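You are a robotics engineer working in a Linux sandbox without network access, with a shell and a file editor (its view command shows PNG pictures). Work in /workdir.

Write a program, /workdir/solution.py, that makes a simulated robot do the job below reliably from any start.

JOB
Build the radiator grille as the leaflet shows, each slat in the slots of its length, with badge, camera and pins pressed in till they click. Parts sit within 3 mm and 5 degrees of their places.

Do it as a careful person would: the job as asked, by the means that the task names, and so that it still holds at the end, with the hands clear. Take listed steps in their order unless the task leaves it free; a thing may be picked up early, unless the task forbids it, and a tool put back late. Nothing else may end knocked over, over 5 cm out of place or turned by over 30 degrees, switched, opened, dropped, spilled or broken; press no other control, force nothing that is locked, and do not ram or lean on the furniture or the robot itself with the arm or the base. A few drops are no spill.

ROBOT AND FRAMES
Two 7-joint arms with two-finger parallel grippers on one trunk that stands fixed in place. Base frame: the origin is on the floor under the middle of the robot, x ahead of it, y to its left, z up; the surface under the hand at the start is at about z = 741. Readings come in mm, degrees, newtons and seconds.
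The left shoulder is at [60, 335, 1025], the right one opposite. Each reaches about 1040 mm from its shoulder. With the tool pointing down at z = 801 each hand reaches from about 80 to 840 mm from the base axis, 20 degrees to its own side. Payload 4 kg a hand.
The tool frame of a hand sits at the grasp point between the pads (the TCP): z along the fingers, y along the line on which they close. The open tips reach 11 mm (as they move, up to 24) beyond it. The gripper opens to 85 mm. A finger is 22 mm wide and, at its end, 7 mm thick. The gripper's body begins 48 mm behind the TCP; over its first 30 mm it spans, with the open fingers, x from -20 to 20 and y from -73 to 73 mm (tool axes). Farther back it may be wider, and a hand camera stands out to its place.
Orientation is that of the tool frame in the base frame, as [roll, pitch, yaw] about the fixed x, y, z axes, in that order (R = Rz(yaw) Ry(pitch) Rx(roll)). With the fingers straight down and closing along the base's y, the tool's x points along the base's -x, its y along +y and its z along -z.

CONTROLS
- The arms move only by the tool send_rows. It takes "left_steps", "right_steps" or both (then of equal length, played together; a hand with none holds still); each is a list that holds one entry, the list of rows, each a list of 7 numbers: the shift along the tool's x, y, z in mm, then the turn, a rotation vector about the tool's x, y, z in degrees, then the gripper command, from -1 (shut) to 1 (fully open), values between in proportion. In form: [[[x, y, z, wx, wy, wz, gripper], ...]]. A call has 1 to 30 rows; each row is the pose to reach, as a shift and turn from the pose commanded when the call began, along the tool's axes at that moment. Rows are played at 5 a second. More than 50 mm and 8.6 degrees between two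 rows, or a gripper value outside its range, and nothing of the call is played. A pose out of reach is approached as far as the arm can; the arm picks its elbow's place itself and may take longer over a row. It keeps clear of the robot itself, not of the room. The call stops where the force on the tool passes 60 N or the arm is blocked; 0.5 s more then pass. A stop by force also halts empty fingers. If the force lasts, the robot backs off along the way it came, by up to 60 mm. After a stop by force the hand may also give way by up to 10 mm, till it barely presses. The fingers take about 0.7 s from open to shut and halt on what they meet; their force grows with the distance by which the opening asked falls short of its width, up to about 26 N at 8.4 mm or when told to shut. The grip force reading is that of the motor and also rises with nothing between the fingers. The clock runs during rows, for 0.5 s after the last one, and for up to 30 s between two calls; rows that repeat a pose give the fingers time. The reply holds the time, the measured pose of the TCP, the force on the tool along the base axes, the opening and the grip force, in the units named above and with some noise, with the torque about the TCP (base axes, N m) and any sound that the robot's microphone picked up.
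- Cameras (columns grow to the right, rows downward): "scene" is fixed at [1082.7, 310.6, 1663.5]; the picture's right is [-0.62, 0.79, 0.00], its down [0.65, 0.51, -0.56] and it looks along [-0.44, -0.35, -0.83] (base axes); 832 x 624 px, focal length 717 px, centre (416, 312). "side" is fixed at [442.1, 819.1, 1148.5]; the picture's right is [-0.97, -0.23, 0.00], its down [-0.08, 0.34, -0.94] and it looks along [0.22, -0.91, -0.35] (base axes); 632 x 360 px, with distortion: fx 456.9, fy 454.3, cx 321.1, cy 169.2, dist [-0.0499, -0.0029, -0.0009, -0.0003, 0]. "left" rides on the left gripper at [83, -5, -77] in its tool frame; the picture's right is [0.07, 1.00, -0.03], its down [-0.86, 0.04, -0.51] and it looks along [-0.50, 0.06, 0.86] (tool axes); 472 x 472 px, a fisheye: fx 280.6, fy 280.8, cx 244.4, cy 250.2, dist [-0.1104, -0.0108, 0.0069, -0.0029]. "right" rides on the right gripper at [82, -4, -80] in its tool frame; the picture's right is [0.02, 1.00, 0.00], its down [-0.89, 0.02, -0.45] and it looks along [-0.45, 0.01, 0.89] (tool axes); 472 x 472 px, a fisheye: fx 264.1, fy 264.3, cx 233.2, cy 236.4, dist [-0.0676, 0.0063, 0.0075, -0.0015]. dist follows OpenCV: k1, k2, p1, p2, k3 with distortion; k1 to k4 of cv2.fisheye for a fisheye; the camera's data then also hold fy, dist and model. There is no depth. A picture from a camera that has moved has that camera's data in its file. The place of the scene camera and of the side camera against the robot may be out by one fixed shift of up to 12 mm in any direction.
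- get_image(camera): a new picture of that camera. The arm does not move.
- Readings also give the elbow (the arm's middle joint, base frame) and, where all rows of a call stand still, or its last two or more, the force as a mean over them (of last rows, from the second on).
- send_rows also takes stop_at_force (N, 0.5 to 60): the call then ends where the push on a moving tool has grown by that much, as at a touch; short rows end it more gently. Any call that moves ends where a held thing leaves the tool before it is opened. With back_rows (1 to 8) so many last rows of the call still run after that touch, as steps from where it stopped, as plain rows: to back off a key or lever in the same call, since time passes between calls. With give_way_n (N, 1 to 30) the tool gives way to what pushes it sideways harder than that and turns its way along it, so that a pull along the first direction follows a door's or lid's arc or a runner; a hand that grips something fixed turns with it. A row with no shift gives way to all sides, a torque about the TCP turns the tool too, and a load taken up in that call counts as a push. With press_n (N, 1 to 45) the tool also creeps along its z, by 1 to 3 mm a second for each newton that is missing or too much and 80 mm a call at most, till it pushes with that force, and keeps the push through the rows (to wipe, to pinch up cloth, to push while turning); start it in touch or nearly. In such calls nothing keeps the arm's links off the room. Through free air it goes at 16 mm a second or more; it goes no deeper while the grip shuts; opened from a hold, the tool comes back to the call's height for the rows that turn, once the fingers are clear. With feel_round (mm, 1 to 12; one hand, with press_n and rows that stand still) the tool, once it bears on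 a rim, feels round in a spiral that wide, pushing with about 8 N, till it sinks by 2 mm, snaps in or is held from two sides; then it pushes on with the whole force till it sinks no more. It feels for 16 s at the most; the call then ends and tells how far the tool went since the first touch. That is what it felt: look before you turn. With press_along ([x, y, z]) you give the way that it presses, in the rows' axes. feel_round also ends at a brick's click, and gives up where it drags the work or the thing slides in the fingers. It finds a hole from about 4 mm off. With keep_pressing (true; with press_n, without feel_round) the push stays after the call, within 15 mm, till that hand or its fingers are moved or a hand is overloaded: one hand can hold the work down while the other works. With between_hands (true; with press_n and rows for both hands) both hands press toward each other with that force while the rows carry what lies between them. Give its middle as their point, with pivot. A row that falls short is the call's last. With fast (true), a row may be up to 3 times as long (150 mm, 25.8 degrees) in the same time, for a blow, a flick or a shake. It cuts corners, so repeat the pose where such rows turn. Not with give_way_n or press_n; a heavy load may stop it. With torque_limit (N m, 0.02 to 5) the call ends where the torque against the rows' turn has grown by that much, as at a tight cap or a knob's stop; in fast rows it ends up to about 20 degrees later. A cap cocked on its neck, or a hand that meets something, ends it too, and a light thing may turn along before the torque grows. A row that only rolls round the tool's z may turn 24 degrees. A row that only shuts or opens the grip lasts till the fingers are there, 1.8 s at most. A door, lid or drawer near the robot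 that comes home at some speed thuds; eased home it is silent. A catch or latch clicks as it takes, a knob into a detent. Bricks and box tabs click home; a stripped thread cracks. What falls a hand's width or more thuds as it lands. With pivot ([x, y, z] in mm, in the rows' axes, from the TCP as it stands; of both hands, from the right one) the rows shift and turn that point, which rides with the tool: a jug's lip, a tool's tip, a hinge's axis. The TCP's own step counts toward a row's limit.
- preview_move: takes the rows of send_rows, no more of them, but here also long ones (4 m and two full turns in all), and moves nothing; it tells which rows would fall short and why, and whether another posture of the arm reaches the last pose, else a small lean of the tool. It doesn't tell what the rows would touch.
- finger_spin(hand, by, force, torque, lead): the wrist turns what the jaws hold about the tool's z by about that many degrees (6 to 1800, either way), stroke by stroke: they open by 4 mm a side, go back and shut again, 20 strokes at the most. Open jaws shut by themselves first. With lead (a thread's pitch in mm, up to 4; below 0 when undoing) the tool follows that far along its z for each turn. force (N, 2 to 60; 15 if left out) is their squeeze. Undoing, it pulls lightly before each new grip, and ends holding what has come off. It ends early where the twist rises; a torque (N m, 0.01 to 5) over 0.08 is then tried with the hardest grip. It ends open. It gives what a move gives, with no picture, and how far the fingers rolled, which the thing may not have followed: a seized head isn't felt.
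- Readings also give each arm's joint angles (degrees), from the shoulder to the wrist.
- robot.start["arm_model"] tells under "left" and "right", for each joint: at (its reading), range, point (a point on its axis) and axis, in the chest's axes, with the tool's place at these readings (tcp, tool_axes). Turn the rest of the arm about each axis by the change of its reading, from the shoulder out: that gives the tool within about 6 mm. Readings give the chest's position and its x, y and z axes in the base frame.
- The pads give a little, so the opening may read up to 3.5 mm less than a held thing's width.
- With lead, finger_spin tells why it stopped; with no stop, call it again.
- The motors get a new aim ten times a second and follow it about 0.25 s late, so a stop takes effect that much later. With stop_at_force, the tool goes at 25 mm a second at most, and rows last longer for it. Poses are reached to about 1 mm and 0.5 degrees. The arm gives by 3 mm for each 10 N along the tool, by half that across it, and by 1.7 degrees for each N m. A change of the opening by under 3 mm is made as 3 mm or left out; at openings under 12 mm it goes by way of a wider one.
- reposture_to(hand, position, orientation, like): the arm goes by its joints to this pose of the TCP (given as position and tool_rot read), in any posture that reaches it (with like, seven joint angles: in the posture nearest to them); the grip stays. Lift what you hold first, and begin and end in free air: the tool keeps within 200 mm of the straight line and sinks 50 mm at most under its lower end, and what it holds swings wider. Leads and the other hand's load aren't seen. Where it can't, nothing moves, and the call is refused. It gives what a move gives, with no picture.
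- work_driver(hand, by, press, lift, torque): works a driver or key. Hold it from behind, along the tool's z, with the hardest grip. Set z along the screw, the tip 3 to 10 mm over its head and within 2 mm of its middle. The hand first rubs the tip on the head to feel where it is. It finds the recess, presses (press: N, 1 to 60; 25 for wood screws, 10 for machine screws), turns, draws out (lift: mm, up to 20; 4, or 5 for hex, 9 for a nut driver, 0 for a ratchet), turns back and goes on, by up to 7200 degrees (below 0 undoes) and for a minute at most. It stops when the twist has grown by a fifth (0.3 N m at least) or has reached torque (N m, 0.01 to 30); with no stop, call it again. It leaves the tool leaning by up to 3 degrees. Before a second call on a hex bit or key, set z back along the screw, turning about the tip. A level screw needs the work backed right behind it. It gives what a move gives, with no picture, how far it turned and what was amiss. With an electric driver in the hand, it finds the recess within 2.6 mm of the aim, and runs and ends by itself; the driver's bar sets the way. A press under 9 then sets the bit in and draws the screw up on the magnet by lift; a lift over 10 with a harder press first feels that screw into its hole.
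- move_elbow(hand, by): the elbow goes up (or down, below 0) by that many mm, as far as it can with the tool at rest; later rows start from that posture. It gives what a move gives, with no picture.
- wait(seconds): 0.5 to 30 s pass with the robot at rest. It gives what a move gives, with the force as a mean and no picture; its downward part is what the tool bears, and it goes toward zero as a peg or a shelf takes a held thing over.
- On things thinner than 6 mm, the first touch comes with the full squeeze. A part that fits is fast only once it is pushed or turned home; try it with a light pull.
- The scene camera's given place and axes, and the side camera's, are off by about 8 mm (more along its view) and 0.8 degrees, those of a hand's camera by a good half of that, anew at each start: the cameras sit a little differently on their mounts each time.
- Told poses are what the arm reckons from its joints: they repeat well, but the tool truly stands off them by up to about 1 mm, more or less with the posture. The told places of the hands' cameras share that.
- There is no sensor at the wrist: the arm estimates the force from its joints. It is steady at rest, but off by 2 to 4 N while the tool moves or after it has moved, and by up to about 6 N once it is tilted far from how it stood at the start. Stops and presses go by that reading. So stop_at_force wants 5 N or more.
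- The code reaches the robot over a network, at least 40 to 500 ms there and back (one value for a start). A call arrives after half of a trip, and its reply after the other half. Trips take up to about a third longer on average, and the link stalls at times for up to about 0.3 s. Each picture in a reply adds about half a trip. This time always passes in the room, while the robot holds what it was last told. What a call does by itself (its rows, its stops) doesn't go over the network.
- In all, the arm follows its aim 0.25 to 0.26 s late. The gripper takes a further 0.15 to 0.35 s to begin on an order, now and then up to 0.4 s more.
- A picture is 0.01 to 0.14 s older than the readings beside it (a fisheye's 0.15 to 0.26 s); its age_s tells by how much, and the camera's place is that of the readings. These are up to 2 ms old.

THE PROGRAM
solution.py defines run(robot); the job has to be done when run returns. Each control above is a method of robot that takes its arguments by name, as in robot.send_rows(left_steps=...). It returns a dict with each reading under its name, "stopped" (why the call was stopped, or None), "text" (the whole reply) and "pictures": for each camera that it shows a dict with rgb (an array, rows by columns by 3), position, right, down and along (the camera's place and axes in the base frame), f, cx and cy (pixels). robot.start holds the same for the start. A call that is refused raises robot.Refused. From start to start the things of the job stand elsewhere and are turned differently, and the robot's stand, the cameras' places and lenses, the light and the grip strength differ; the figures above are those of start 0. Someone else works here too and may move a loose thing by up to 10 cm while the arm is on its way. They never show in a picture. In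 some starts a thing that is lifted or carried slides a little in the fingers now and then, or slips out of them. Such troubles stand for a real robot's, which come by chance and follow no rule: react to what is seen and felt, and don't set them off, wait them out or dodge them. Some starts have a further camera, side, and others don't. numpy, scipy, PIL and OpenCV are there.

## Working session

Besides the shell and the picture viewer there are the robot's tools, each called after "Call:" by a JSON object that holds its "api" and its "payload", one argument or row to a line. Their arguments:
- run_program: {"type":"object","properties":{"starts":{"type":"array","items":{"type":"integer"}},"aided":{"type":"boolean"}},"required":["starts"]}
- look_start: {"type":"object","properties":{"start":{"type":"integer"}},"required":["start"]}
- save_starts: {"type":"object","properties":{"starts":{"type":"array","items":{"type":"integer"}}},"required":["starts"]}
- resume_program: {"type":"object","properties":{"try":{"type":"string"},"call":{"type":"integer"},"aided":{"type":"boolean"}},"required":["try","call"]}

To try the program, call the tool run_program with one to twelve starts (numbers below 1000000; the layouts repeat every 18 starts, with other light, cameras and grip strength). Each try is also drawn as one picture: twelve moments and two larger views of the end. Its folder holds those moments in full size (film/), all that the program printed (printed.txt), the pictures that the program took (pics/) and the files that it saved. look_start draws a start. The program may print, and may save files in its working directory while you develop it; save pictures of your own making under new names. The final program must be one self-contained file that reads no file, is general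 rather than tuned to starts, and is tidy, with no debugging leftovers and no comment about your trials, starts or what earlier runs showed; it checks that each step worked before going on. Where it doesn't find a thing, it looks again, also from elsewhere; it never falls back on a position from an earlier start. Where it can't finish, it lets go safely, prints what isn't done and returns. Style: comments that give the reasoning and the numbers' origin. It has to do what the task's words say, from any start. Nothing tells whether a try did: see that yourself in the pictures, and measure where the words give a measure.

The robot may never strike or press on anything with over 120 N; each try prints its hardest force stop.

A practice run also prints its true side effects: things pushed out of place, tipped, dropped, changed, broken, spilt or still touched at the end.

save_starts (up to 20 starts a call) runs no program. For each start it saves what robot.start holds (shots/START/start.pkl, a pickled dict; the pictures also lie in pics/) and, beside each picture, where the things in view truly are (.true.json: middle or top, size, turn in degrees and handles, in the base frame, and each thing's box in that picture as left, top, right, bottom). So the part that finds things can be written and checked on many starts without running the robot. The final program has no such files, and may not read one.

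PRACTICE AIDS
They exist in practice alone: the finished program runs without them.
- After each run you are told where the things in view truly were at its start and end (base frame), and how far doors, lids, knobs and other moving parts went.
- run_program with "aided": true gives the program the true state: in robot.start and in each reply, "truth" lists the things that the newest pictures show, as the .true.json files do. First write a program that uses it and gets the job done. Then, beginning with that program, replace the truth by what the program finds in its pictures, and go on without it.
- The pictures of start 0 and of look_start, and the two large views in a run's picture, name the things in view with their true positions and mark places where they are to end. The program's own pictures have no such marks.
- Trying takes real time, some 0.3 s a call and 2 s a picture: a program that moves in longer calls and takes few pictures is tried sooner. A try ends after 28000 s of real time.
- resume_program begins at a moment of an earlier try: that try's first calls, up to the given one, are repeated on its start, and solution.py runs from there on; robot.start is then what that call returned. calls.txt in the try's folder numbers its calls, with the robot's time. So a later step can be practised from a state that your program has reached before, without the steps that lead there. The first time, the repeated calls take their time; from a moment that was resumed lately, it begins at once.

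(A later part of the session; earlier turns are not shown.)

```bash
cd /workdir && cat src/30_view.py src/40_shapes.py src/45_parts.py
```

```text
# ----------------------------------------------------------------------------------------------
# Pictures
# ----------------------------------------------------------------------------------------------

def sample(image, uv):
    """The image's values at these pixel places (any shape by 2)."""
    flat = np.asarray(uv, np.float32).reshape(-1, 2)
    count = len(flat)
    flat = np.pad(flat, ((0, 1024 - count % 1024), (0, 0))).reshape(-1, 1024, 2)
    values = cv2.remap(image, flat, None, cv2.INTER_LINEAR, borderMode=cv2.BORDER_REPLICATE)
    return values.reshape(-1)[:count].reshape(np.shape(uv)[:-1])


def blur(image, sigma):
    return cv2.GaussianBlur(image, (0, 0), sigma)


def disc(radius):
    return cv2.getStructuringElement(cv2.MORPH_ELLIPSE, (2 * int(radius) + 1,) * 2)


def level_grid(area, z, pitch):
    """Points on a level plane; area is (x from, x to, y from, y to), rows run along x."""
    x, y = np.meshgrid(np.arange(area[0], area[1], pitch), np.arange(area[2], area[3], pitch),
                       indexing="ij")
    return np.stack([x, y, np.full(x.shape, z)], -1).astype(float)


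class View:
    """A picture of a hand's fisheye camera, with where it was taken from."""

    RIM = math.radians(52)     # the picture turns black a little beyond this angle

    def __init__(self, picture, hand):
        axes = np.array([picture["right"], picture["down"], picture["along"]], float).T
        self.told = Frame(picture["position"], Rotation.from_matrix(axes).as_matrix())
        self.hand, self.tool, self.gap = hand, hand.pose, hand.gap
        self.focal = np.array([picture["f"], picture["fy"]])
        self.centre = np.array([picture["cx"], picture["cy"]]) - 0.5
        self.bend = np.poly1d([*picture["dist"][3::-1], 1.0])
        self.rgb = np.asarray(picture["rgb"])
        rgb = self.rgb.astype(np.float32)
        self.grey = rgb.mean(-1)
        # Wood has far more red than blue; the black and the chrome parts have about as much.
        self.warmth = (rgb[..., 0] - rgb[..., 2]) / (rgb[..., 0] + rgb[..., 2] + 20)
        self.sheen = rgb[..., 2] - 0.45 * rgb[..., 0]      # about zero for both wood and black
        self.toned = None

    @property
    def camera(self):
        return self.told * self.hand.correction

    def project(self, points):
        q = self.camera.local(points)
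        angle = np.minimum(np.arctan2(norm(q[..., :2]), q[..., 2]), 1.3)
        return unit(q[..., :2]) * (angle * self.bend(angle ** 2))[..., None] * self.focal + self.centre

    def rays(self, uv):
        """Unit sight lines in the base frame."""
        q = (np.asarray(uv, float) - self.centre) / self.focal
        angle = bent = norm(q)
        for _ in range(10):
            angle = np.minimum(bent / self.bend(angle ** 2), 1.3)
        ray = np.concatenate([unit(q) * np.sin(angle)[..., None], np.cos(angle)[..., None]], -1)
        return ray @ self.camera.R.T

    def sees(self, points):
        """Which points are inside the picture and not behind the hand's own fingers."""
        points = np.asarray(points, float)
        uv = self.project(points)
        seen = ((uv > 2) & (uv < np.array(self.grey.shape[::-1]) - 3)).all(-1)
        seen &= unit(self.camera.local(points))[..., 2] > math.cos(self.RIM)
        eye, local = self.tool.local(self.camera.p), self.tool.local(points[seen])
        half = self.gap / 2
        tip = tip_length(self.gap) + 2
        hidden = crosses_box(eye, local, [-21, -80, -200], [21, 80, tip - 36])
        for flip in ([1, 1, 1], [1, -1, 1]):
            hidden |= crosses_box(eye * flip, local * flip, [-PAD_HALF - 1, half - 1, -40],
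                                  [PAD_HALF + 1, half + FINGER + 2, tip])
        seen[seen] = ~hidden
        return seen

    def wood(self, table):
        """The bare table's grey value and warmth in this picture."""
        x, y = self.camera.p[:2]
        points = level_grid((max(x - 250, 420), x + 250, y - 250, y + 250), table, 6)
        uv = self.project(points[self.sees(points)])
        grey, warmth = sample(self.grey, uv), sample(self.warmth, uv)
        warm = warmth > 0.6 * np.percentile(warmth, 90)
        return np.median(grey[warm]), np.median(warmth[warm])

    def tones(self, table):
        """How much each pixel looks black, like chrome, like either, or blue (0 to 1)."""
        if self.toned is None:
            level, warm = self.wood(table)
            shade, warmth = blur(self.grey, 0.6) / level, blur(self.warmth, 0.7)
            plain = np.clip((0.72 - warmth / warm) / 0.3, 0, 1)
            # Shadows are dark too, but stay warm: only the fringe of what is plain counts as black.
            black = np.clip((1.2 - shade * (1 + warmth / warm)) / 0.4, 0, 1)
            black *= cv2.dilate(np.maximum(plain, shade < 0.25) * black, disc(2))
            self.toned = [black, plain * np.clip((shade - 0.35) / 0.3, 0, 1), np.maximum(plain, black),
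                          np.clip(-warmth / 0.08, 0, 1)]
        return self.toned


# ----------------------------------------------------------------------------------------------
# Calibration: the wood's grain has to lie at the same place from wherever the hand looks at it
# ----------------------------------------------------------------------------------------------

def grain(view, points, pitch):
    """The table's fine pattern on a level grid, and a mask of where bare table is seen."""
    level, warm = view.wood(points[0, 0, 2])
    uv = view.project(points)
    grey = sample(blur(view.grey, 0.45 * pitch), uv)
    bare = view.sees(points) & (unit(view.camera.p - points)[..., 2] > 0.6)
    bare &= (sample(blur(view.warmth, 1), uv) > 0.55 * warm) & (grey > 0.45 * level)
    bare = cv2.erode(bare.astype(np.float32), disc(4 / pitch))
    fine, coarse = (blur(np.log(grey + 4) * bare, s) / (blur(bare, s) + 1e-4) for s in (1.1, 4))
    return np.clip(fine - coarse, -0.04, 0.04) * bare, bare


def match_patch(window, patch):
    """A patch's shift from the window's middle and a matrix that weighs it, or None."""
    score = cv2.matchTemplate(window, patch, cv2.TM_CCOEFF_NORMED).astype(float)
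    u, v = np.unravel_index(score.argmax(), score.shape)
    if score[u, v] < 0.55 or not (0 < u < len(score) - 1 and 0 < v < len(score) - 1):
        return None
    s = score[u - 1:u + 2, v - 1:v + 2]
    slope = np.array([s[2, 1] - s[0, 1], s[1, 2] - s[1, 0]]) / 2
    cross = (s[0, 2] + s[2, 0] - s[0, 0] - s[2, 2]) / 4
    sharp = np.array([[2 * s[1, 1] - s[0, 1] - s[2, 1], cross],
                      [cross, 2 * s[1, 1] - s[1, 0] - s[1, 2]]])
    if np.linalg.eigvalsh(sharp)[0] < 0.004:       # plain stripes don't fix a place
        return None
    shift = np.array([u, v]) - len(score) // 2 + np.clip(np.linalg.solve(sharp, slope), -1, 1)
    return shift, np.linalg.cholesky(sharp / (1.05 - s[1, 1])).T


def match_grain(views, points, pitch, half, search):
    """Pairs of sight lines (camera axes) that meet the same spot of the table."""
    grains, cameras = [grain(v, points, pitch) for v in views], [v.camera for v in views]
    pairs, wide = [], half + search
    for r in range(wide, points.shape[0] - wide, 3 * half // 2):
        for c in range(wide, points.shape[1] - wide, 3 * half // 2):
            patch = np.s_[r - half:r + half + 1, c - half:c + half + 1]
            window = np.s_[r - wide:r + wide + 1, c - wide:c + wide + 1]
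            seeing = [i for i, (_, bare) in enumerate(grains) if bare[patch].mean() > 0.8]
            for i, j in itertools.combinations(seeing, 2):
                found = match_patch(grains[j][0][window], grains[i][0][patch])
                if found:
                    there = points[r, c] + [*found[0] * pitch, 0]
                    pairs.append((i, j, cameras[i].local(points[r, c]), cameras[j].local(there),
                                  found[1]))
    if len(pairs) < 60:
        raise Failed("too little of the table's grain is seen to calibrate a camera")
    return [np.array(column) for column in zip(*pairs)]


def calibrate(hand, views, table):
    """Sets the hand's camera correction and returns the table's height."""
    told_p, told_R = np.array([v.told.p for v in views]), np.array([v.told.R for v in views])
    middle = told_p[:, 1].mean()
    x = np.array([0, 0, 0, 0, 0, 0, table], float)
    # Coarse to fine: grid pitch in mm, half a patch and the search in cells, outlier scale.
    for pitch, half, search, scale in ((2, 14, 12, 1.5), (1.2, 16, 5, 0.4), (0.9, 20, 3, 0.25)):
        points = level_grid((380, 900, middle - 330, middle + 330), x[6], pitch)
        first, second, ray_a, ray_b, weight = match_grain(views, points, pitch, half, search)

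        def mismatch(x):
            axes, eyes = told_R @ Rotation.from_rotvec(x[3:6] / 100).as_matrix(), told_p + told_R @ x[:3]
            spots = []
            for index, ray in ((first, ray_a), (second, ray_b)):
                ray = np.einsum("nij,nj->ni", axes[index], ray)
                spots.append(eyes[index, :2] + ray[:, :2] * ((x[6] - eyes[index, 2]) / ray[:, 2])[:, None])
            return np.einsum("nij,nj->ni", weight, spots[0] - spots[1]).ravel()

        for loss in ("soft_l1", "cauchy"):
            x = least_squares(mismatch, x, loss=loss, f_scale=scale).x
        hand.correction = Frame(x[:3], Rotation.from_rotvec(x[3:6] / 100).as_matrix())
    return x[6]


# ----------------------------------------------------------------------------------------------
# Shapes, and fitting their edges to pictures
# ----------------------------------------------------------------------------------------------

# How an edge shows: as a dark body's outline, as a top face over a darker wall, as the border of
# a chrome face, or round a dark spot in a light face.
OUTLINE, CREASE, SHINE, SPOT = range(4)
# How a body looks from above, in the order of View.tones.
BLACK, CHROME, GREY, BLUE = range(4)


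def mirrored(half):
    """A closed anticlockwise outline from its left half, given from far to near."""
    return np.array([*half, *[(x, -y) for x, y in half[::-1] if y]], float)


def box(near, far, half_width):
    return mirrored([(far, half_width), (near, half_width)])


def circle(radius, x=0.0, y=0.0):
    angles = np.radians(np.arange(0, 360, 15))
    return radius * np.stack([np.cos(angles), np.sin(angles)], -1) + [x, y]


def lifted(outline, z):
    return np.column_stack([outline, np.full(len(outline), z)]).astype(float)


def rim(outline, z, face=UP, spacing=2.0):
    """Samples of a level edge: place, direction, the level face's normal, the wall's normal."""
    samples, corners = [], lifted(outline, z)
    for a, b in zip(corners, np.roll(corners, -1, 0)):
        count, along = max(1, round(norm(b - a) / spacing)), unit(b - a)
        samples += [(a + (b - a) * (k + 1) / (count + 1), along, face, np.cross(along, UP))
                    for k in range(count)]
    return np.array(samples)


class Prism:
    """A convex outline drawn up between two heights."""

    def __init__(self, outline, low, high, tone=BLACK):
        self.outline, self.low, self.high, self.tone = outline, low, high, tone
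        self.corners = np.vstack([lifted(outline, low), lifted(outline, high)])
        corners = lifted(outline, 0)
        self.walls = np.cross(unit(np.roll(corners, -1, 0) - corners), UP)
        self.normals = np.vstack([self.walls, UP, -UP])
        self.offsets = np.array([*(self.walls * corners).sum(1), high, -low])

    def edges(self):
        upright = [((*corner, z), UP, self.walls[i - 1], self.walls[i])
                   for i, corner in enumerate(self.outline)
                   for z in np.arange(self.low + 1, self.high - 0.5, 1.5)]
        return np.vstack([rim(self.outline, self.high), rim(self.outline, self.low, -UP), upright])

    def entry(self, eye, points):
        """Where the sight lines enter it, as a share of the way to the points; inf if they miss."""
        slope = (points - eye) @ self.normals.T
        share = (self.offsets - self.normals @ eye) / np.where(np.abs(slope) < 1e-9, 1e-9, slope)
        enter = np.where(slope < 0, share, 0).max(-1)
        return np.where(enter < np.where(slope < 0, np.inf, share).min(-1), enter, np.inf)


class Shape:
    """A part at scale 1: its bodies, and the edges that show in pictures."""

    def __init__(self, *bodies, outline=(), crease=(), shine=(), spot=()):
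        self.bodies = bodies
        outline = [*outline, *(body.edges() for body in bodies if body.tone in (BLACK, GREY))]
        groups = [(kind, edges) for kind, group in enumerate((outline, crease, shine, spot))
                  for edges in group]
        self.edges = np.vstack([edges for _, edges in groups])
        self.kinds = np.concatenate([np.full(len(edges), kind) for kind, edges in groups])

    def on_black(self):
        """The same without its outline, which doesn't show against the base."""
        return Shape(shine=[self.edges[self.kinds == SHINE]], spot=[self.edges[self.kinds == SPOT]])

    def entry(self, eye, points, tones=(BLACK, CHROME, GREY, BLUE)):
        entries = [body.entry(eye, points) for body in self.bodies if body.tone in tones]
        return np.min([np.full(len(points), np.inf), *entries], 0)

    def showing(self, eye):
        """The edges seen from this eye: place, direction, the way across from light to dark, kind."""
        place, along, first, second = self.edges.transpose(1, 0, 2)
        sight = unit(eye - place)
        a, b = (first * sight).sum(1), (second * sight).sum(1)
        across = unit(np.cross(along, sight))
        outward = np.where((self.kinds == OUTLINE)[:, None], first + second, second)
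        across *= np.sign((across * outward).sum(1))[:, None]
        shown = np.choose(self.kinds, [a * b < 0, (a > 0.3) & (b > 0.08), a > 0.3, a > 0.3])
        free = shown & (self.kinds == OUTLINE)
        inside = place[free] - across[free]
        shown[free] = np.isinf(self.entry(eye, place[free] + across[free])) & (
            self.entry(eye, inside, (BLACK, GREY)) <= self.entry(eye, inside, (CHROME,)))
        across[self.kinds == OUTLINE] *= -1
        return place[shown], along[shown], across[shown], self.kinds[shown]


def find_edges(view, shape, pose, scale, reach, hiders):
    """Looks up to reach mm across each edge for its step in brightness."""
    eye = view.camera.p
    local, along, across, kinds = shape.showing(pose.local(eye) / scale)
    place, along, across = pose(local * scale), along @ pose.R.T, across @ pose.R.T
    seen = view.sees(place)
    for other, frame in hiders:
        for aside in (-1.5, 1.5):
            points = frame.local(place[seen] + aside * across[seen]) / scale
            seen[seen] = other.entry(frame.local(eye) / scale, points) > 1
    local, place, along, across, kinds = (a[seen] for a in (local, place, along, across, kinds))
    if not len(place):
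        return np.zeros((0, 11))
    pixel = norm(place - eye) / view.focal[0]
    count = math.ceil(2 * reach / np.median(pixel)) + 1
    steps = np.arange(-count - 3, count + 4) / 2
    uv = view.project(place)
    du, dv = (view.project(place + way * pixel[:, None]) - uv for way in (across, along))
    uv = uv[:, None, None] + du[:, None, None] * steps[:, None, None] + dv[:, None, None] * [[-1], [0], [1]]
    profile = np.where((kinds == SHINE)[:, None], sample(view.sheen, uv).mean(-1),
                       sample(view.grey, uv).mean(-1))
    fall = cv2.filter2D(profile, -1, np.array([[1, 2, 2, 0, -2, -2, -1]]) / 4)[:, 3:-3]
    rows = np.arange(len(fall))
    best = (fall * (1 - 0.5 * np.linspace(-1, 1, fall.shape[1]) ** 2))[:, 1:-1].argmax(1) + 1
    for _ in range(2):
        best = np.clip(best + np.argmax([fall[rows, best + k] for k in (-1, 0, 1)], 0) - 1, 1, 2 * count - 1)
    before, peak, after = (fall[rows, best + k] for k in (-1, 0, 1))
    offset = (best - count + np.clip((after - before) / (2 * (2 * peak - before - after) + 1e-6), -1, 1)) / 2
    # A step counts fully once the dark side is a quarter darker and the step stands out of the grain.
    clear = np.clip(peak / (0.25 * np.abs(profile[rows, best]) + 3), 0, 1) ** 2 * (peak >= np.maximum(before, after))
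    return np.column_stack([local, place + across * (offset * pixel)[:, None], across, pixel, clear])


class Fit:
    """A shape's pose (and scale) that lays its edges on those in the pictures.

    doubt tells how far the guess may be off: x, y, z in mm and turns about them in degrees, in
    the guess's own axes, then the scale in percent. hiders are (shape, pose) pairs in the way.
    """

    def __init__(self, views, shape, guess, scale, doubt, reaches=(4, 2, 1), hiders=()):
        doubt = np.maximum(np.pad(np.array(doubt, float), (0, 7 - len(doubt))), 1e-3)
        doubt[3:] *= [*[math.radians(1)] * 3, 0.01]
        self.pose, self.scale, x = guess, scale, np.zeros(7)
        for reach in reaches:
            found = np.vstack([find_edges(v, shape, self.pose, self.scale, reach, hiders) for v in views])
            local, seen, across = found[:, :3], guess.local(found[:, 3:6]), found[:, 6:9] @ guess.R
            pixel, clear = found[:, 9], found[:, 10]
            for tolerance in np.geomspace(reach, reach / 4, 8):
                arm = Rotation.from_rotvec(x[3:6]).apply(local * scale * (1 + x[6]))
                miss = ((arm + x[:3] - seen) * across).sum(1)
                slopes = np.column_stack([across, np.cross(arm, across), (arm * across).sum(1)])
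                weight = clear / pixel ** 2 / (1 + (miss / np.maximum(tolerance, pixel / 2)) ** 2) / 2
                matrix = slopes.T @ (slopes * weight[:, None]) + np.diag(doubt ** -2)
                x -= np.linalg.solve(matrix, slopes.T @ (weight * miss) + x / doubt ** 2)
            self.pose = guess * Frame(x[:3], Rotation.from_rotvec(x[3:6]).as_matrix())
            self.scale = scale * (1 + x[6])
        self.found, self.miss = found, miss
        self.agrees = clear * (np.abs(miss) < np.maximum(0.7, 1.2 * pixel))
        self.score = self.agrees.sum() / (len(found) + 2)
        self.error = np.sqrt(np.diag(np.linalg.inv(matrix)))


# ----------------------------------------------------------------------------------------------
# The grille, in mm at scale 1, as measured in close pictures. All parts share one scale.
# ----------------------------------------------------------------------------------------------

# Base coordinates: x away from the robot, origin on the base's top, midway along the line on
# which the far slots end.
BASE_TOP = 23.0
SLAT_LENGTHS = {"longest slat": 94.2, "long slat": 87.9, "medium slat": 80.0, "short slat": 70.2,
                "shortest slat": 59.1}
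SLOTS = [(40.2 + 25 * i, length + 1.8) for i, length in enumerate(SLAT_LENGTHS.values())]
SLOT_FLOOR = -8.0                                # where the foot of a seated slat or bar is
PIN_HOLES = [(5.2, 0.0), (-90.6, 80.8), (-90.6, -80.8), (5.2, 127.7), (5.2, -127.7)]
BASE_OUTLINE = mirrored([(16, 165.2), (-2.9, 184.2), (-43.1, 184.2), (-63.4, 173.9), (-87.4, 123.4),
                         (-102.2, 82.3), (-114.1, 38.5), (-119.3, 0)])
LUGS = [box(-118, 36, 13) + [0, y] for y in (-119, 119)]     # by which it is screwed to the table
BAR_X, BAR_TOP = -51.5, 18.5
BAR_BODY = mirrored([(38.8, 15.4), (37.3, 18.8), (33.8, 20.2), (-33.8, 20.2), (-37.3, 18.8), (-38.8, 15.4)])
BAR_HOLES = {"camera": (-24.0, 5.5), "badge": (15.2, 4.7)}   # x on the bar, radius
SURROUND_X, SURROUND_FOOT, SURROUND_TOP = -52.3, 1.2, 11.0
SURROUND_OUTER = mirrored([(63.6, 162.3), (47.3, 178.5), (9.8, 178.5), (-6.6, 170.3), (-30, 121),
                           (-46.5, 77.6), (-56.2, 37.9), (-62, 0)])
SURROUND_INNER = mirrored([(47.3, 155), (41.5, 161), (13.6, 161), (4.5, 156), (-13.5, 119),
                           (-28.8, 79.4), (-39.7, 38.8), (-46, 0)])
RACKS = [[("pin", 31.8 * k) for k in range(-2, 3)], [("camera", -27.8), ("badge", 27.8)]]
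RACK_FLOOR, RACK_TOP = 5.0, 15.0


def hole(x, y, radius, z):
    return rim(circle(radius, x, y)[::-1], z)


def base_shape():
    far, near = [(0, 9.4), (-6.5, 9.4)], [(-96.5, 5.6), (2 * BAR_X, 5.6)]
    for y, length in SLOTS:
        far += [(-6.5, y - 3.8), (0, y - 3.8), (0, y + 3.8), (-6.5, y + 3.8)]
        notch = mirrored([(6.5 - length, 7), (6.5 - length, 3.8), (-length, 3.8)])
        near = [*notch + [0, y], *near]
    opening = mirrored(far + [(-6.5, 159.2), (-44, 159.2)] + near)
    return Shape(outline=[rim(BASE_OUTLINE, 2.5, spacing=5)],
                 crease=[rim(opening[::-1], 0), *(hole(x, y, 3.2, 0)[::2] for x, y in PIN_HOLES)])


def slat_shape(length):
    """A black strip whose ends are the tabs, a black foot, and the chrome with its bright ridge."""
    end = length / 2
    return Shape(Prism(box(-end, end, 2.7), 2, 9), Prism(box(12 - end, end - 12, 4.5), 0, 11),
                 Prism(box(12 - end, end - 12, 4.5), 11, 21, CHROME),
                 shine=[rim(box(13.7 - end, end - 13.7, 3.5), 21.5, spacing=3)])


BASE = base_shape()
SURROUND = Shape(shine=[rim(SURROUND_OUTER, SURROUND_TOP, spacing=4),
                        rim(SURROUND_INNER[::-1], SURROUND_TOP, spacing=4)],
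                 spot=[hole(x - SURROUND_X, y, 3.5, SURROUND_TOP) for x, y in PIN_HOLES])
# A loose part's origin is under its middle, at its lowest point.
SHAPES = {name: slat_shape(length) for name, length in SLAT_LENGTHS.items()} | {
    "centre bar": Shape(Prism(BAR_BODY, 0, BAR_TOP, GREY), Prism(box(0, 50.5, 8.2), 2, 9),
                        Prism(box(-50.5, 0, 4.5), 2, 9),
                        spot=[hole(x, 0, radius, BAR_TOP) for x, radius in BAR_HOLES.values()]),
    "pin": Shape(Prism(circle(6), 18, 28), Prism(circle(2.5)[::2], 0, 18)),
    "camera": Shape(Prism(circle(8), 10, 22, CHROME), Prism(circle(3)[::2], 0, 10, CHROME),
                    shine=[rim(circle(7.7), 21)], spot=[hole(0, 0, 5, 22)]),
    "badge": Shape(Prism(circle(18), 10, 17, CHROME), Prism(circle(14.5), 17, 18, BLUE),
                   Prism(circle(3)[::2], 0, 10, CHROME), spot=[hole(0, 0, 14.8, 17.5)]),
}
ROUND = ("pin", "camera", "badge")               # a head on a stem, pressed in till it clicks
# The ways in which a part can come to rest on the table, as lean and roll.
UPRIGHT, ON_HEAD = (0, 0), (0, 180)
RESTS = {name: [UPRIGHT, (0, 90)] for name in SLAT_LENGTHS} | {
    "centre bar": [UPRIGHT, (0, 90), (0, -90)], "pin": [(-90, 0), ON_HEAD],
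    "camera": [(-90, 0), ON_HEAD], "badge": [(-34, 0), ON_HEAD]}
# How each is held: its width, the height of the fingers' lowest corner, and how far ahead of the
# part's middle the fingertips' middle is.
GRIPS = {name: (10.3, 6, 0) for name in SLAT_LENGTHS} | {
    "centre bar": (40.5, 5, 0), "surround": (18.6, 2.5, 26),
    "pin": (11.8, 16.5, 4), "camera": (16, 11, 3), "badge": (36.2, 11, 6)}


class Seat:
    """A place in the grille, in base coordinates, and the kind of part that belongs there.

    The part is brought in from the gate, beside the base, since what falls between the slats
    can hardly be got out again.
    """

    def __init__(self, kind, *place):
        self.kind, self.place, self.filled = kind, np.array(place, float), False
        x, y, _ = place
        edge = np.interp(-abs(y), -BASE_OUTLINE[2:8, 1], BASE_OUTLINE[2:8, 0])
        reach = SHAPES[kind].edges[:, 0, 0].max() if kind in SHAPES else 0
        self.gate = np.array([edge - max(reach, 20) - 5, y, 0])
        if kind == "pin" and x > 0 and y:
            self.gate = np.array([x, math.copysign(BASE_OUTLINE[:, 1].max() + 21, y), 0])


def stem(kind):
    return SHAPES[kind].bodies[0].low


def tallness(kind):
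    return max(body.high for body in SHAPES[kind].bodies)


def leaflet_steps():
    """The leaflet's order: bar, slats from the middle outward, surround, pins, camera, badge."""
    return [Seat("centre bar", BAR_X, 0, SLOT_FLOOR),
            *(Seat(kind, -length / 2, side * y, SLOT_FLOOR)
              for kind, (y, length) in zip(SLAT_LENGTHS, SLOTS) for side in (1, -1)),
            Seat("surround", SURROUND_X, 0, SURROUND_FOOT),
            *(Seat("pin", x, y, SURROUND_FOOT + SURROUND_TOP - stem("pin")) for x, y in PIN_HOLES),
            *(Seat(kind, BAR_X + x, 0, SLOT_FLOOR + BAR_TOP - stem(kind))
              for kind, (x, _) in BAR_HOLES.items())]
```

```bash
cd /workdir && cat src/50_chart.py src/60_scene.py
```

```text
# ----------------------------------------------------------------------------------------------
# The table from above
# ----------------------------------------------------------------------------------------------

class Blob:
    """A patch of a chart: its middle, the yaw of its long axis, and its sizes."""

    def __init__(self, points, pitch):
        self.points = points
        along = np.linalg.eigh(np.cov(points.T))[1][:, 1]
        self.yaw = wrap(math.degrees(math.atan2(along[1], along[0])), 180)
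        axes = turn(self.yaw)[:2, :2]
        low, high = (points @ axes).min(0), (points @ axes).max(0)
        self.middle = axes @ (low + high) / 2
        self.length, self.width = high - low + pitch


def around(points, margin):
    low, high = np.min(points, 0) - margin, np.max(points, 0) + margin
    return low[0], high[0], low[1], high[1]


class Chart:
    """Pictures merged into maps from straight above; each spot comes from the steepest views."""

    def __init__(self, views, table, area, pitch):
        self.views, self.table, self.pitch = views, table, pitch
        self.points, self.layers = level_grid(area, table, pitch), {}

    def layer(self, height):
        """The tones at this height over the table; -1 where no picture shows the spot."""
        if height not in self.layers:
            points = self.points + height * UP
            total = np.zeros((5, *points.shape[:2]), np.float32)
            for view in self.views:
                weight = np.clip(unit(view.camera.p - points)[..., 2] - 0.68, 0, 1) ** 4
                near = weight > 0
                near[near] = view.sees(points[near])
                if near.any():
                    uv = view.project(points[near])
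                    total[:4, near] += weight[near] * [sample(t, uv) for t in view.tones(self.table)]
                    total[4, near] += weight[near]
            self.layers[height] = np.where(total[4] > 0, total[:4] / np.maximum(total[4], 1e-30), -1)
        return self.layers[height]

    def cells(self, points):
        cells = np.rint((points[..., :2] - self.points[0, 0, :2]) / self.pitch).astype(int)
        return tuple(np.clip(cells[..., i], 0, self.points.shape[i] - 1) for i in (0, 1))

    def mask(self, outline, margin=0.0):
        """The cells inside an outline that is widened (or narrowed) by the margin."""
        corners = np.int32(16 * (outline[:, 1::-1] - self.points[0, 0, 1::-1]) / self.pitch)
        mask = cv2.fillPoly(np.zeros(self.points.shape[:2], np.uint8), [corners], 1, shift=4)
        return (cv2.dilate if margin > 0 else cv2.erode)(mask, disc(abs(margin) / self.pitch)) > 0

    def broad(self, mask, width):
        """What is left of a mask without all that is narrower than the width."""
        mask = cv2.morphologyEx(mask.astype(np.uint8), cv2.MORPH_CLOSE, disc(3 / self.pitch))
        return cv2.morphologyEx(mask, cv2.MORPH_OPEN, disc(width / 2 / self.pitch)) > 0

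    def blobs(self, mask, join=0.0):
        """Connected patches, with gaps of up to join mm bridged."""
        count, labels = cv2.connectedComponents(cv2.dilate(mask.astype(np.uint8), disc(join / 2 / self.pitch)))
        points, labels = self.points[mask][:, :2], labels[mask]
        return [Blob(points[labels == i], self.pitch) for i in range(1, count)
                if np.sum(labels == i) * self.pitch ** 2 > 60]


class Thing:
    """A loose part as last seen: place is a level frame under its middle; kind None if unknown."""

    def __init__(self, kind, place, rest=UPRIGHT, likeness=1.0):
        self.kind, self.place, self.rest, self.likeness = kind, place, rest, likeness
        self.sure = False          # seen from close by
        self.awkward = not kind    # has to be moved to a free spot first
        self.width = np.ptp(stencil(kind, rest)[1][:, 1]) if kind else 0


@functools.cache
def stencil(kind, rest):
    """A resting part from above: its pose, its top's points, their tones, and a ring round it."""
    shape, axes = SHAPES[kind], turn(0, *rest)
    corners = np.vstack([body.corners for body in shape.bodies]) @ axes.T
    low, high = corners.min(0), corners.max(0)
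    pose = Frame([*-(low + high)[:2] / 2, -low[2]], axes)
    grid = level_grid((-60, 61, -30, 31), 0, 1.5)
    eye, points = pose.local(1e5 * UP), pose.local(grid.reshape(-1, 3))
    entries = np.array([body.entry(eye, points) for body in shape.bodies])
    inside = np.isfinite(entries.min(0))
    top = np.column_stack([grid.reshape(-1, 3)[inside, :2], 1e5 * (1 - entries.min(0)[inside])])
    tones = np.array([body.tone for body in shape.bodies])[entries.argmin(0)[inside]]
    distance = cv2.distanceTransform(np.uint8(~inside).reshape(grid.shape[:2]), cv2.DIST_L2, 3)
    return pose, top, tones, grid[(distance > 3.5) & (distance < 4.5)]


def match(chart, kind, rest, scale, spots, yaws, stride=1):
    """The part at that of the spots and yaws where its stencil is most like the chart."""
    _, top, tones, _ = stencil(kind, rest)
    top, tones = top[::stride] * scale, tones[::stride]
    heights, index = np.unique(np.rint(top[:, 2] / 4).astype(int) * 4, return_inverse=True)
    layers = np.maximum([chart.layer(height) for height in heights], 0)
    cells = (chart.cells(spots[:, None] + (top @ turn(yaw).T)[:, :2]) for yaw in yaws)
    likeness = np.array([layers[index, tones, rows, columns].mean(1) for rows, columns in cells])
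    i, j = np.unravel_index(likeness.argmax(), likeness.shape)
    return Thing(kind, Frame([*spots[j], chart.table], turn(yaws[i])), rest, likeness[i, j])


def identify(views, table, scale, blob, kinds):
    """The part, and its way of resting, that explains most of a patch."""
    chart, found = Chart(views, table, around(blob.points, 20), 0.75), []
    spots = blob.points[::max(1, len(blob.points) // 300)]
    for kind, rest in ((kind, rest) for kind in kinds for rest in RESTS[kind]):
        top = stencil(kind, rest)[1]
        if not 0.5 * blob.length < np.ptp(top[:, 0]) * scale + 3 < blob.length + 30:
            continue
        yaws = np.arange(0, 360, 4.0)
        yaws = blob.yaw + yaws[(np.abs(wrap(yaws, 180)) < 9) | (blob.length < 2.2 * blob.width)]
        rough = match(chart, kind, rest, scale, spots, yaws, 1 + len(top) // 150 * 2).place
        near = rough.p[:2] + level_grid((-3, 3.1, -3, 3.1), 0, 0.75).reshape(-1, 3)[:, :2]
        yaws = np.add.outer([rough.yaw, rough.yaw + 180], range(-3, 4)).ravel()
        thing = match(chart, kind, rest, scale, near, yaws)
        # A standing slat is so narrow that blur spoils much of it: less likeness is asked of it.
        least = 0.4 if kind in SLAT_LENGTHS and rest == UPRIGHT else 0.65
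        found.append(((thing.likeness - least) * len(top), thing))
    if found:
        thing = max(found, key=lambda entry: entry[0])[1]
        ring = thing.place(stencil(thing.kind, thing.rest)[3] * scale)
        if thing.likeness > 0.6 and np.abs(chart.layer(8)[GREY][chart.cells(ring)]).mean() < 0.4:
            return thing
    return unknown(blob, table, scale)


def unknown(blob, z, scale):
    thing = Thing(None, Frame([*blob.middle, z], turn(blob.yaw)), likeness=0)
    thing.width = blob.width / scale
    return thing


def find_blobs(chart, known):
    """What is on the table, leaving out the floor, the leaflet and the known mask."""
    low, high = chart.layer(8)[GREY], chart.layer(24)[GREY]
    broad = cv2.dilate(np.uint8(chart.broad(np.abs(low) > 0.4, 60)), disc(4 / chart.pitch)) > 0
    blobs = chart.blobs(((low > 0.5) | (high > 0.5)) & ~known & ~broad, 3)
    # What runs out of the pictures is seen only in part, or is tall and no part of the grille.
    border = cv2.dilate(np.uint8(high < 0), disc(2), borderValue=1) > 0
    return [blob for blob in blobs
            if blob.length < 200 and not border[chart.cells(blob.points)].any()]


def find_changes(before, after, height):
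    """Where two pictures from one place differ by more than 2 mm of shift would explain."""
    chart = Chart([], height, around([after.camera.p], 170), 1)
    seen = before.sees(chart.points) & after.sees(chart.points)
    old, new = (np.log(sample(blur(view.grey, 0.8), view.project(chart.points)) + 15)
                for view in (before, after))
    new -= np.median((new - old)[seen])
    change = np.maximum(new - cv2.dilate(old, disc(2)), cv2.erode(old, disc(2)) - new)
    return chart.blobs((change > 0.22) & seen, 8)


def find_base(chart):
    """The base is the big dark patch on which its outline and slots fit best."""
    fits = []
    for blob in chart.blobs(chart.broad(chart.layer(24)[BLACK] > 0.2, 60)):
        scale = blob.length / np.ptp(BASE_OUTLINE[:, 1])
        if 0.8 < scale < 1.35:
            axes = turn(wrap(blob.yaw + 90, 180))
            middle = (BASE_OUTLINE[:, 0].min() + BASE_OUTLINE[:, 0].max()) / 2
            guess = Frame([*blob.middle, chart.table] + axes @ [-middle, 0, BASE_TOP] * scale, axes)
            fits.append(Fit(chart.views, BASE, guess, scale, (5, 5, 1, 0, 0, 3, 3), (8, 5, 3, 2, 1.5)))
    return max(fits, key=lambda fit: fit.score, default=None)


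def find_pattern(chart, layer, edges, scale, yaws):
    """Slides and turns outlines over a layer, which is to be full inside them and empty outside."""
    half, best = int((norm(edges[:, 0]).max() + 10) * scale / chart.pitch), (0, None)
    for yaw in yaws:
        kernel = np.zeros((2 * half + 1,) * 2, np.float32)
        for aside, sign in ((-3.5, 1), (7, -1)):
            cells = (edges[:, 0] + aside * edges[:, 3]) @ turn(yaw).T * scale / chart.pitch
            np.add.at(kernel, tuple(np.rint(cells[:, :2].T).astype(int) + half), sign / len(edges))
        score = cv2.filter2D(np.maximum(layer, 0), -1, kernel, borderType=cv2.BORDER_CONSTANT)
        if score.max() > best[0]:
            best = score.max(), Frame(chart.points.reshape(-1, 3)[score.argmax()], turn(yaw))
    note("pattern", best[0], best[1])
    return best[1] if best[0] > 0.35 else None


def find_surround(chart, scale, fallen):
    """The surround's pose or None. Once it has fallen it may lie askew on the base."""
    edges = np.vstack([rim(SURROUND_OUTER, 0), rim(SURROUND_INNER[::-1], 0)])
    doubt, fits = (5, 5, 10, 3, 10, 3) if fallen else (5, 5, 0, 0, 0, 3), []
    for foot in (0, 20, 36) if fallen else (0,):
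        pose = find_pattern(chart, chart.layer(foot + 12)[CHROME], edges, scale, range(-90, 90, 2))
        if pose:
            fits.append(Fit(chart.views, SURROUND, pose.moved(foot * UP), scale, doubt, (8, 6, 3, 2)))
    best = max(fits, key=lambda fit: fit.score, default=None)
    note("surround", [round(fit.score, 2) for fit in fits], best and best.pose)
    return best.pose if best and best.score > 0.35 else None


def find_rack(chart, rack, scale, yaw):
    """The parts that stand in a rack, which is screwed down in line with the base."""
    heads = [SHAPES[kind].bodies[0] for kind, _ in rack]
    edges = np.vstack([rim(head.outline + [0, y], 0, spacing=9)
                       for head, (_, y) in zip(heads, rack)])
    layer = chart.layer(round(heads[0].high * scale) + 4)
    pose = find_pattern(chart, np.maximum(layer[BLACK], layer[BLUE]), edges, scale, (yaw, yaw + 180))
    return [Thing(kind, Frame(pose(np.multiply([0, y, RACK_FLOOR], scale)), turn(yaw)))
            for kind, y in rack if pose]


# ----------------------------------------------------------------------------------------------
# What is where
# ----------------------------------------------------------------------------------------------

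TABLE = 741.0                            # its height by the task's words, good to about 1 cm
TABLE_AREA = (330, 1020, -780, 660)      # what the two hands can look at
FARTHEST = 890.0                         # no hand can take a part up beyond this x


class Scene:
    """What is known of the table, and the ways to find out more."""

    def __init__(self, hands, seats):
        self.hands, self.seats = hands, seats
        self.things = []           # loose parts, except the surround
        self.sockets = []          # the racks' places
        self.surround = None       # its pose while it is loose
        self.mishap = None         # where the part now wanted was lost
        self.table = self.base = self.scale = self.chart = None

    def sweep(self, hand, shift, turned=False):
        """Pictures of the hand's half of the table, and turned ones to calibrate its camera by."""
        middle, side = (250 if hand.side > 0 else -330) + shift, hand.side
        spots = [(x - abs(shift) / 2, middle + side * y, 1010, 0, 22) for x, y in
                 ((520, 215), (750, 215), (750, 0), (740, -215), (540, -215), (520, 0))]
        spots += [(x, middle + side * 50 + y, *rest) for x, y, *rest in turned * (
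            (580, 40, 950, 60, 0), (520, 20, 950, 120, 0), (640, 0, 930, 0, -10),
            (580, -40, 950, -60, 0), (520, -20, 950, -120, 0))]
        views = [hand.look_from(spot[:3], *spot[3:]) for spot in spots]
        hand.park()
        return views

    def survey(self, shift):
        """Calibrates the cameras, and finds the table, the base, the racks and the parts."""
        views = {hand: self.sweep(hand, shift, turned=True) for hand in self.hands}
        self.table = np.mean([calibrate(hand, own, TABLE) for hand, own in views.items()])
        self.chart = Chart(sum(views.values(), []), self.table, TABLE_AREA, 2)
        rough = find_base(self.chart)
        if not rough or rough.score < 0.3:
            raise Failed("the grille's base isn't found")
        # The two arms reckon places up to 2 mm apart, so each measures the base for itself.
        scales = []
        for hand in self.hands:
            close = [hand.look_from(rough.pose([x, y * hand.side, 160]), rough.pose.yaw, lean)
                     for x, y, lean in ((-45, 130, 15), (10, 0, 15), (-90, 0, 20), (-45, -70, 25))]
            fit = Fit(close, BASE, rough.pose, rough.scale, (2, 2, 2, 0, 0, 1, 1), (3, 2, 1, 1))
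            note("base", hand.name, fit.pose, fit.scale, fit.score)
            hand.base = fit.pose
            scales.append(fit.scale)
            hand.park()
        self.base, self.scale = rough.pose, np.mean(scales)
        racks = [find_rack(self.chart, rack, self.scale, self.base.yaw) for rack in RACKS]
        if not all(racks):
            raise Failed("a rack isn't found")
        self.sockets = sum(racks, [])
        self.things = list(self.sockets)
        self.take_stock()

    def scan(self, shift):
        """Looks over the whole table again."""
        for hand in self.hands:
            hand.park()
        views = [view for hand in self.hands for view in self.sweep(hand, shift)]
        self.chart = Chart(views, self.table, TABLE_AREA, 2)
        self.take_stock()

    def wanted(self):
        """The kinds that may be lying about."""
        kinds = {seat.kind for seat in self.seats if not seat.filled}
        return [kind for kind in SHAPES if kind in kinds and (kind in ROUND) != ("surround" in kinds)]

    def racked(self):
        return [thing for thing in self.things if thing.kind in ROUND and thing.rest == UPRIGHT]

    def outline(self, pose, outline):
        return pose(lifted(outline, 0) * self.scale)

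    def known(self, chart):
        """Masks the base, the leaflet behind it, the surround and the parts in the racks."""
        known = np.any([chart.mask(self.outline(self.base, outline), 6)
                        for outline in (BASE_OUTLINE, *LUGS, box(0, 300, 190))], 0)
        if self.surround:
            known |= (chart.mask(self.outline(self.surround, SURROUND_OUTER), 6)
                      & ~chart.mask(self.outline(self.surround, SURROUND_INNER), -6))
        for thing in self.racked():
            known |= chart.mask(self.outline(thing.place, SHAPES[thing.kind].bodies[0].outline), 10)
        return known

    def take_stock(self):
        waiting = [seat.kind for seat in self.seats if not seat.filled]
        if "surround" in waiting:
            fallen = waiting[0] == "surround" and self.mishap is not None
            self.surround = find_surround(self.chart, self.scale, fallen)
        self.things = self.racked() + [
            identify(self.chart.views, self.table, self.scale, blob, self.wanted())
            for blob in find_blobs(self.chart, self.known(self.chart)) if blob.middle[0] < FARTHEST]
        note("stock", [(t.kind, t.rest[0] + t.rest[1], *t.place.p[:2].round().tolist(), round(float(t.likeness), 2)) for t in self.things if t not in self.racked()])

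    def choose(self, seat):
        """The part for a seat; failing that, what may yet turn out to be it; or None."""
        goal = self.base(seat.gate * self.scale) if self.mishap is None else self.mishap

        def doubt(thing):
            distance = norm((thing.place.p - goal)[:2])
            if thing.kind == seat.kind:
                return distance + 1000 * max(0, 0.75 - thing.likeness)
            if not thing.kind and self.mishap is not None and distance < 160:
                return 2000 + distance
            if {thing.kind, seat.kind} <= SLAT_LENGTHS.keys() and not thing.sure:
                return 2000 + distance + 10 * abs(SLAT_LENGTHS[thing.kind] - SLAT_LENGTHS[seat.kind])
            return math.inf

        best = min(self.things, key=doubt, default=None)
        return best if best and doubt(best) < math.inf else None

    def inspect(self, hand, thing, yaw=0.0, lean=15.0):
        """Replaces what is known of a thing by what a close picture shows at its place."""
        racked = thing in self.racked()
        self.things.remove(thing)
        view = hand.look_at(thing.place.p, yaw, lean)
        if racked:
            seen = Thing(thing.kind, thing.place)
        else:
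            chart = Chart([view], self.table, around([thing.place.p], 130), 1)
            blobs = find_blobs(chart, self.known(chart))
            blob = min(blobs, key=lambda blob: norm(blob.middle - thing.place.p[:2]), default=None)
            if not blob or norm(blob.middle - thing.place.p[:2]) > 50:
                raise Failed(f"the {thing.kind or 'part'} isn't where it was")
            seen = identify([view], self.table, self.scale, blob, self.wanted())
        if seen.kind and seen.rest == UPRIGHT:
            # The bar's two tabs differ in width, so both ways round are tried.
            fits = [Fit([view], SHAPES[seen.kind], seen.place * Frame([0, 0, 0], turn(half)),
                        self.scale, (3, 3, 0, 0, 0, 0 if racked else 3)) for half in (0, 180)]
            fit = max(fits, key=lambda fit: fit.score if seen.kind == "centre bar" else fit.pose.R[0, 0])
            note("fit", [round(fit.score, 2) for fit in fits])
            if racked and fit.score < 0.45:
                raise Failed(f"the {thing.kind} isn't in its rack")
            seen.place, seen.awkward = fit.pose, fit.score < 0.55
        seen.sure = True
        self.things = [t for t in self.things if norm(t.place.p - seen.place.p) > 8] + [seen]
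        note("INSPECT", thing.kind, thing.place, "->", seen.kind, seen.rest, seen.place, seen.likeness, tr(seen.place.p))
        return seen

    def pose_of(self, hand, seat):
        return hand.base * Frame(seat.place * self.scale)

    def sight(self, hand, seat, yaw, lean):
        """A picture of an empty seat, and the seat's pose by the nearest part that bears it."""
        pose = self.pose_of(hand, seat)
        view = hand.look_at(pose.p + 5 * UP, yaw, lean)
        shape, guess = BASE, hand.base
        if seat.kind in ROUND:
            bearer = "surround" if seat.kind == "pin" else "centre bar"
            shape = SURROUND if seat.kind == "pin" else SHAPES[bearer].on_black()
            guess = next(self.pose_of(hand, other) for other in self.seats if other.kind == bearer)
        hiders = [(SHAPES[other.kind], self.pose_of(hand, other))
                  for other in self.seats if other.filled and other.kind in SHAPES
                  and (other.kind in ROUND) == (seat.kind in ROUND)]
        fit = Fit([view], shape, guess, self.scale, (1, 1, 0, 0, 0, 0.4), (2, 1, 1), hiders)
        note("SIGHT", seat.kind, hand.name, lean, pose.inverse() * fit.pose * guess.inverse() * pose, fit.score)
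        return view, fit.pose * guess.inverse() * pose if fit.score > 0.25 else pose

    def shows_seated(self, views, seat):
        """Whether the part's bright edges lie where they belong."""
        pose = self.pose_of(views[0].hand, seat)
        shape = SHAPES.get(seat.kind, SURROUND).on_black()
        fit = Fit(views, shape, pose, self.scale, (2, 2, 0, 0, 0, 2), (3, 2, 1.5))
        off = pose.inverse() * fit.pose
        note("SEATED?", seat.kind, off, fit.score, tr(pose.p + 10 * UP))
        return fit.score > 0.3 and norm(off.p) < 3 and abs(off.yaw) < 4

    def stray(self, before, after):
        """What has come to lie on the base or against it between two pictures, or None."""
        outline = np.float32(self.outline(self.base, BASE_OUTLINE)[:, :2])
        blobs = [blob for blob in find_changes(before, after, self.base.p[2] + 5)
                 if any(cv2.pointPolygonTest(outline, point.tolist(), True) > -10
                        for point in blob.points[::10])]
        note("changes", [(len(b.points), b.middle.round().tolist(), round(b.length), round(b.width), round(b.yaw)) for b in blobs])
        blob = max(blobs, key=lambda blob: len(blob.points), default=None)
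        return blob and unknown(blob, self.base.p[2], self.scale)

    def way_round(self, start, end):
        """The corners to go by so as to pass the base on the robot's side."""
        first, last = self.base.local([start, end]) / self.scale
        road = [(x, y * side, 0) for x, y in ((-60, 204), (-122, 100), (-144, 20)) for side in (1, -1)]
        road = sorted((spot for spot in road if (spot[1] - first[1]) * (spot[1] - last[1]) <= 0),
                      key=lambda spot: abs(spot[1] - first[1]))
        way = []
        for spot in road:
            if first[0] + (last[0] - first[0]) * (spot[1] - first[1]) / (last[1] - first[1]) > spot[0]:
                way.append(self.base(np.multiply(spot, self.scale)))
                first = spot
        return way

    def has_room(self, pose):
        """Whether the hand and its camera stay clear of the leaflet, which leans back 30 degrees."""
        corners = [(x, y, z) for x, half, z in ((12, 30, 24), (25, 75, -48), (-25, 75, -48), (108, 25, -60))
                   for y in (-half, half)]
        x, y, z = self.base.at_height(self.table).local(pose(corners)).T
        return bool(np.all((x < 16 * self.scale + 5 + z / 2) | (np.abs(y) > 230)))

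    def free_spot(self, hand, but=None):
        """The spot in the hand's easy reach that has the most bare table round it."""
        chart = self.chart
        taken = chart.broad(np.abs(chart.layer(8)[GREY]) > 0.4, 60) | self.known(chart)
        if self.surround:
            taken |= chart.mask(self.outline(self.surround, SURROUND_OUTER))
        for thing in {*self.things, *self.sockets} - {but}:
            half = 25 if thing.kind in ROUND else 50
            taken |= chart.mask(self.outline(thing.place, box(-half, half, thing.width / 2 + 12)))
        room = cv2.distanceTransform(np.uint8(~taken), cv2.DIST_L2, 5) * chart.pitch
        stretch = norm(chart.points[..., :2] - [500, 280 * hand.side])
        merit = np.where(stretch < 230, np.minimum(room, 100) - stretch / 10, -np.inf)
        return chart.points.reshape(-1, 3)[merit.argmax()]
```

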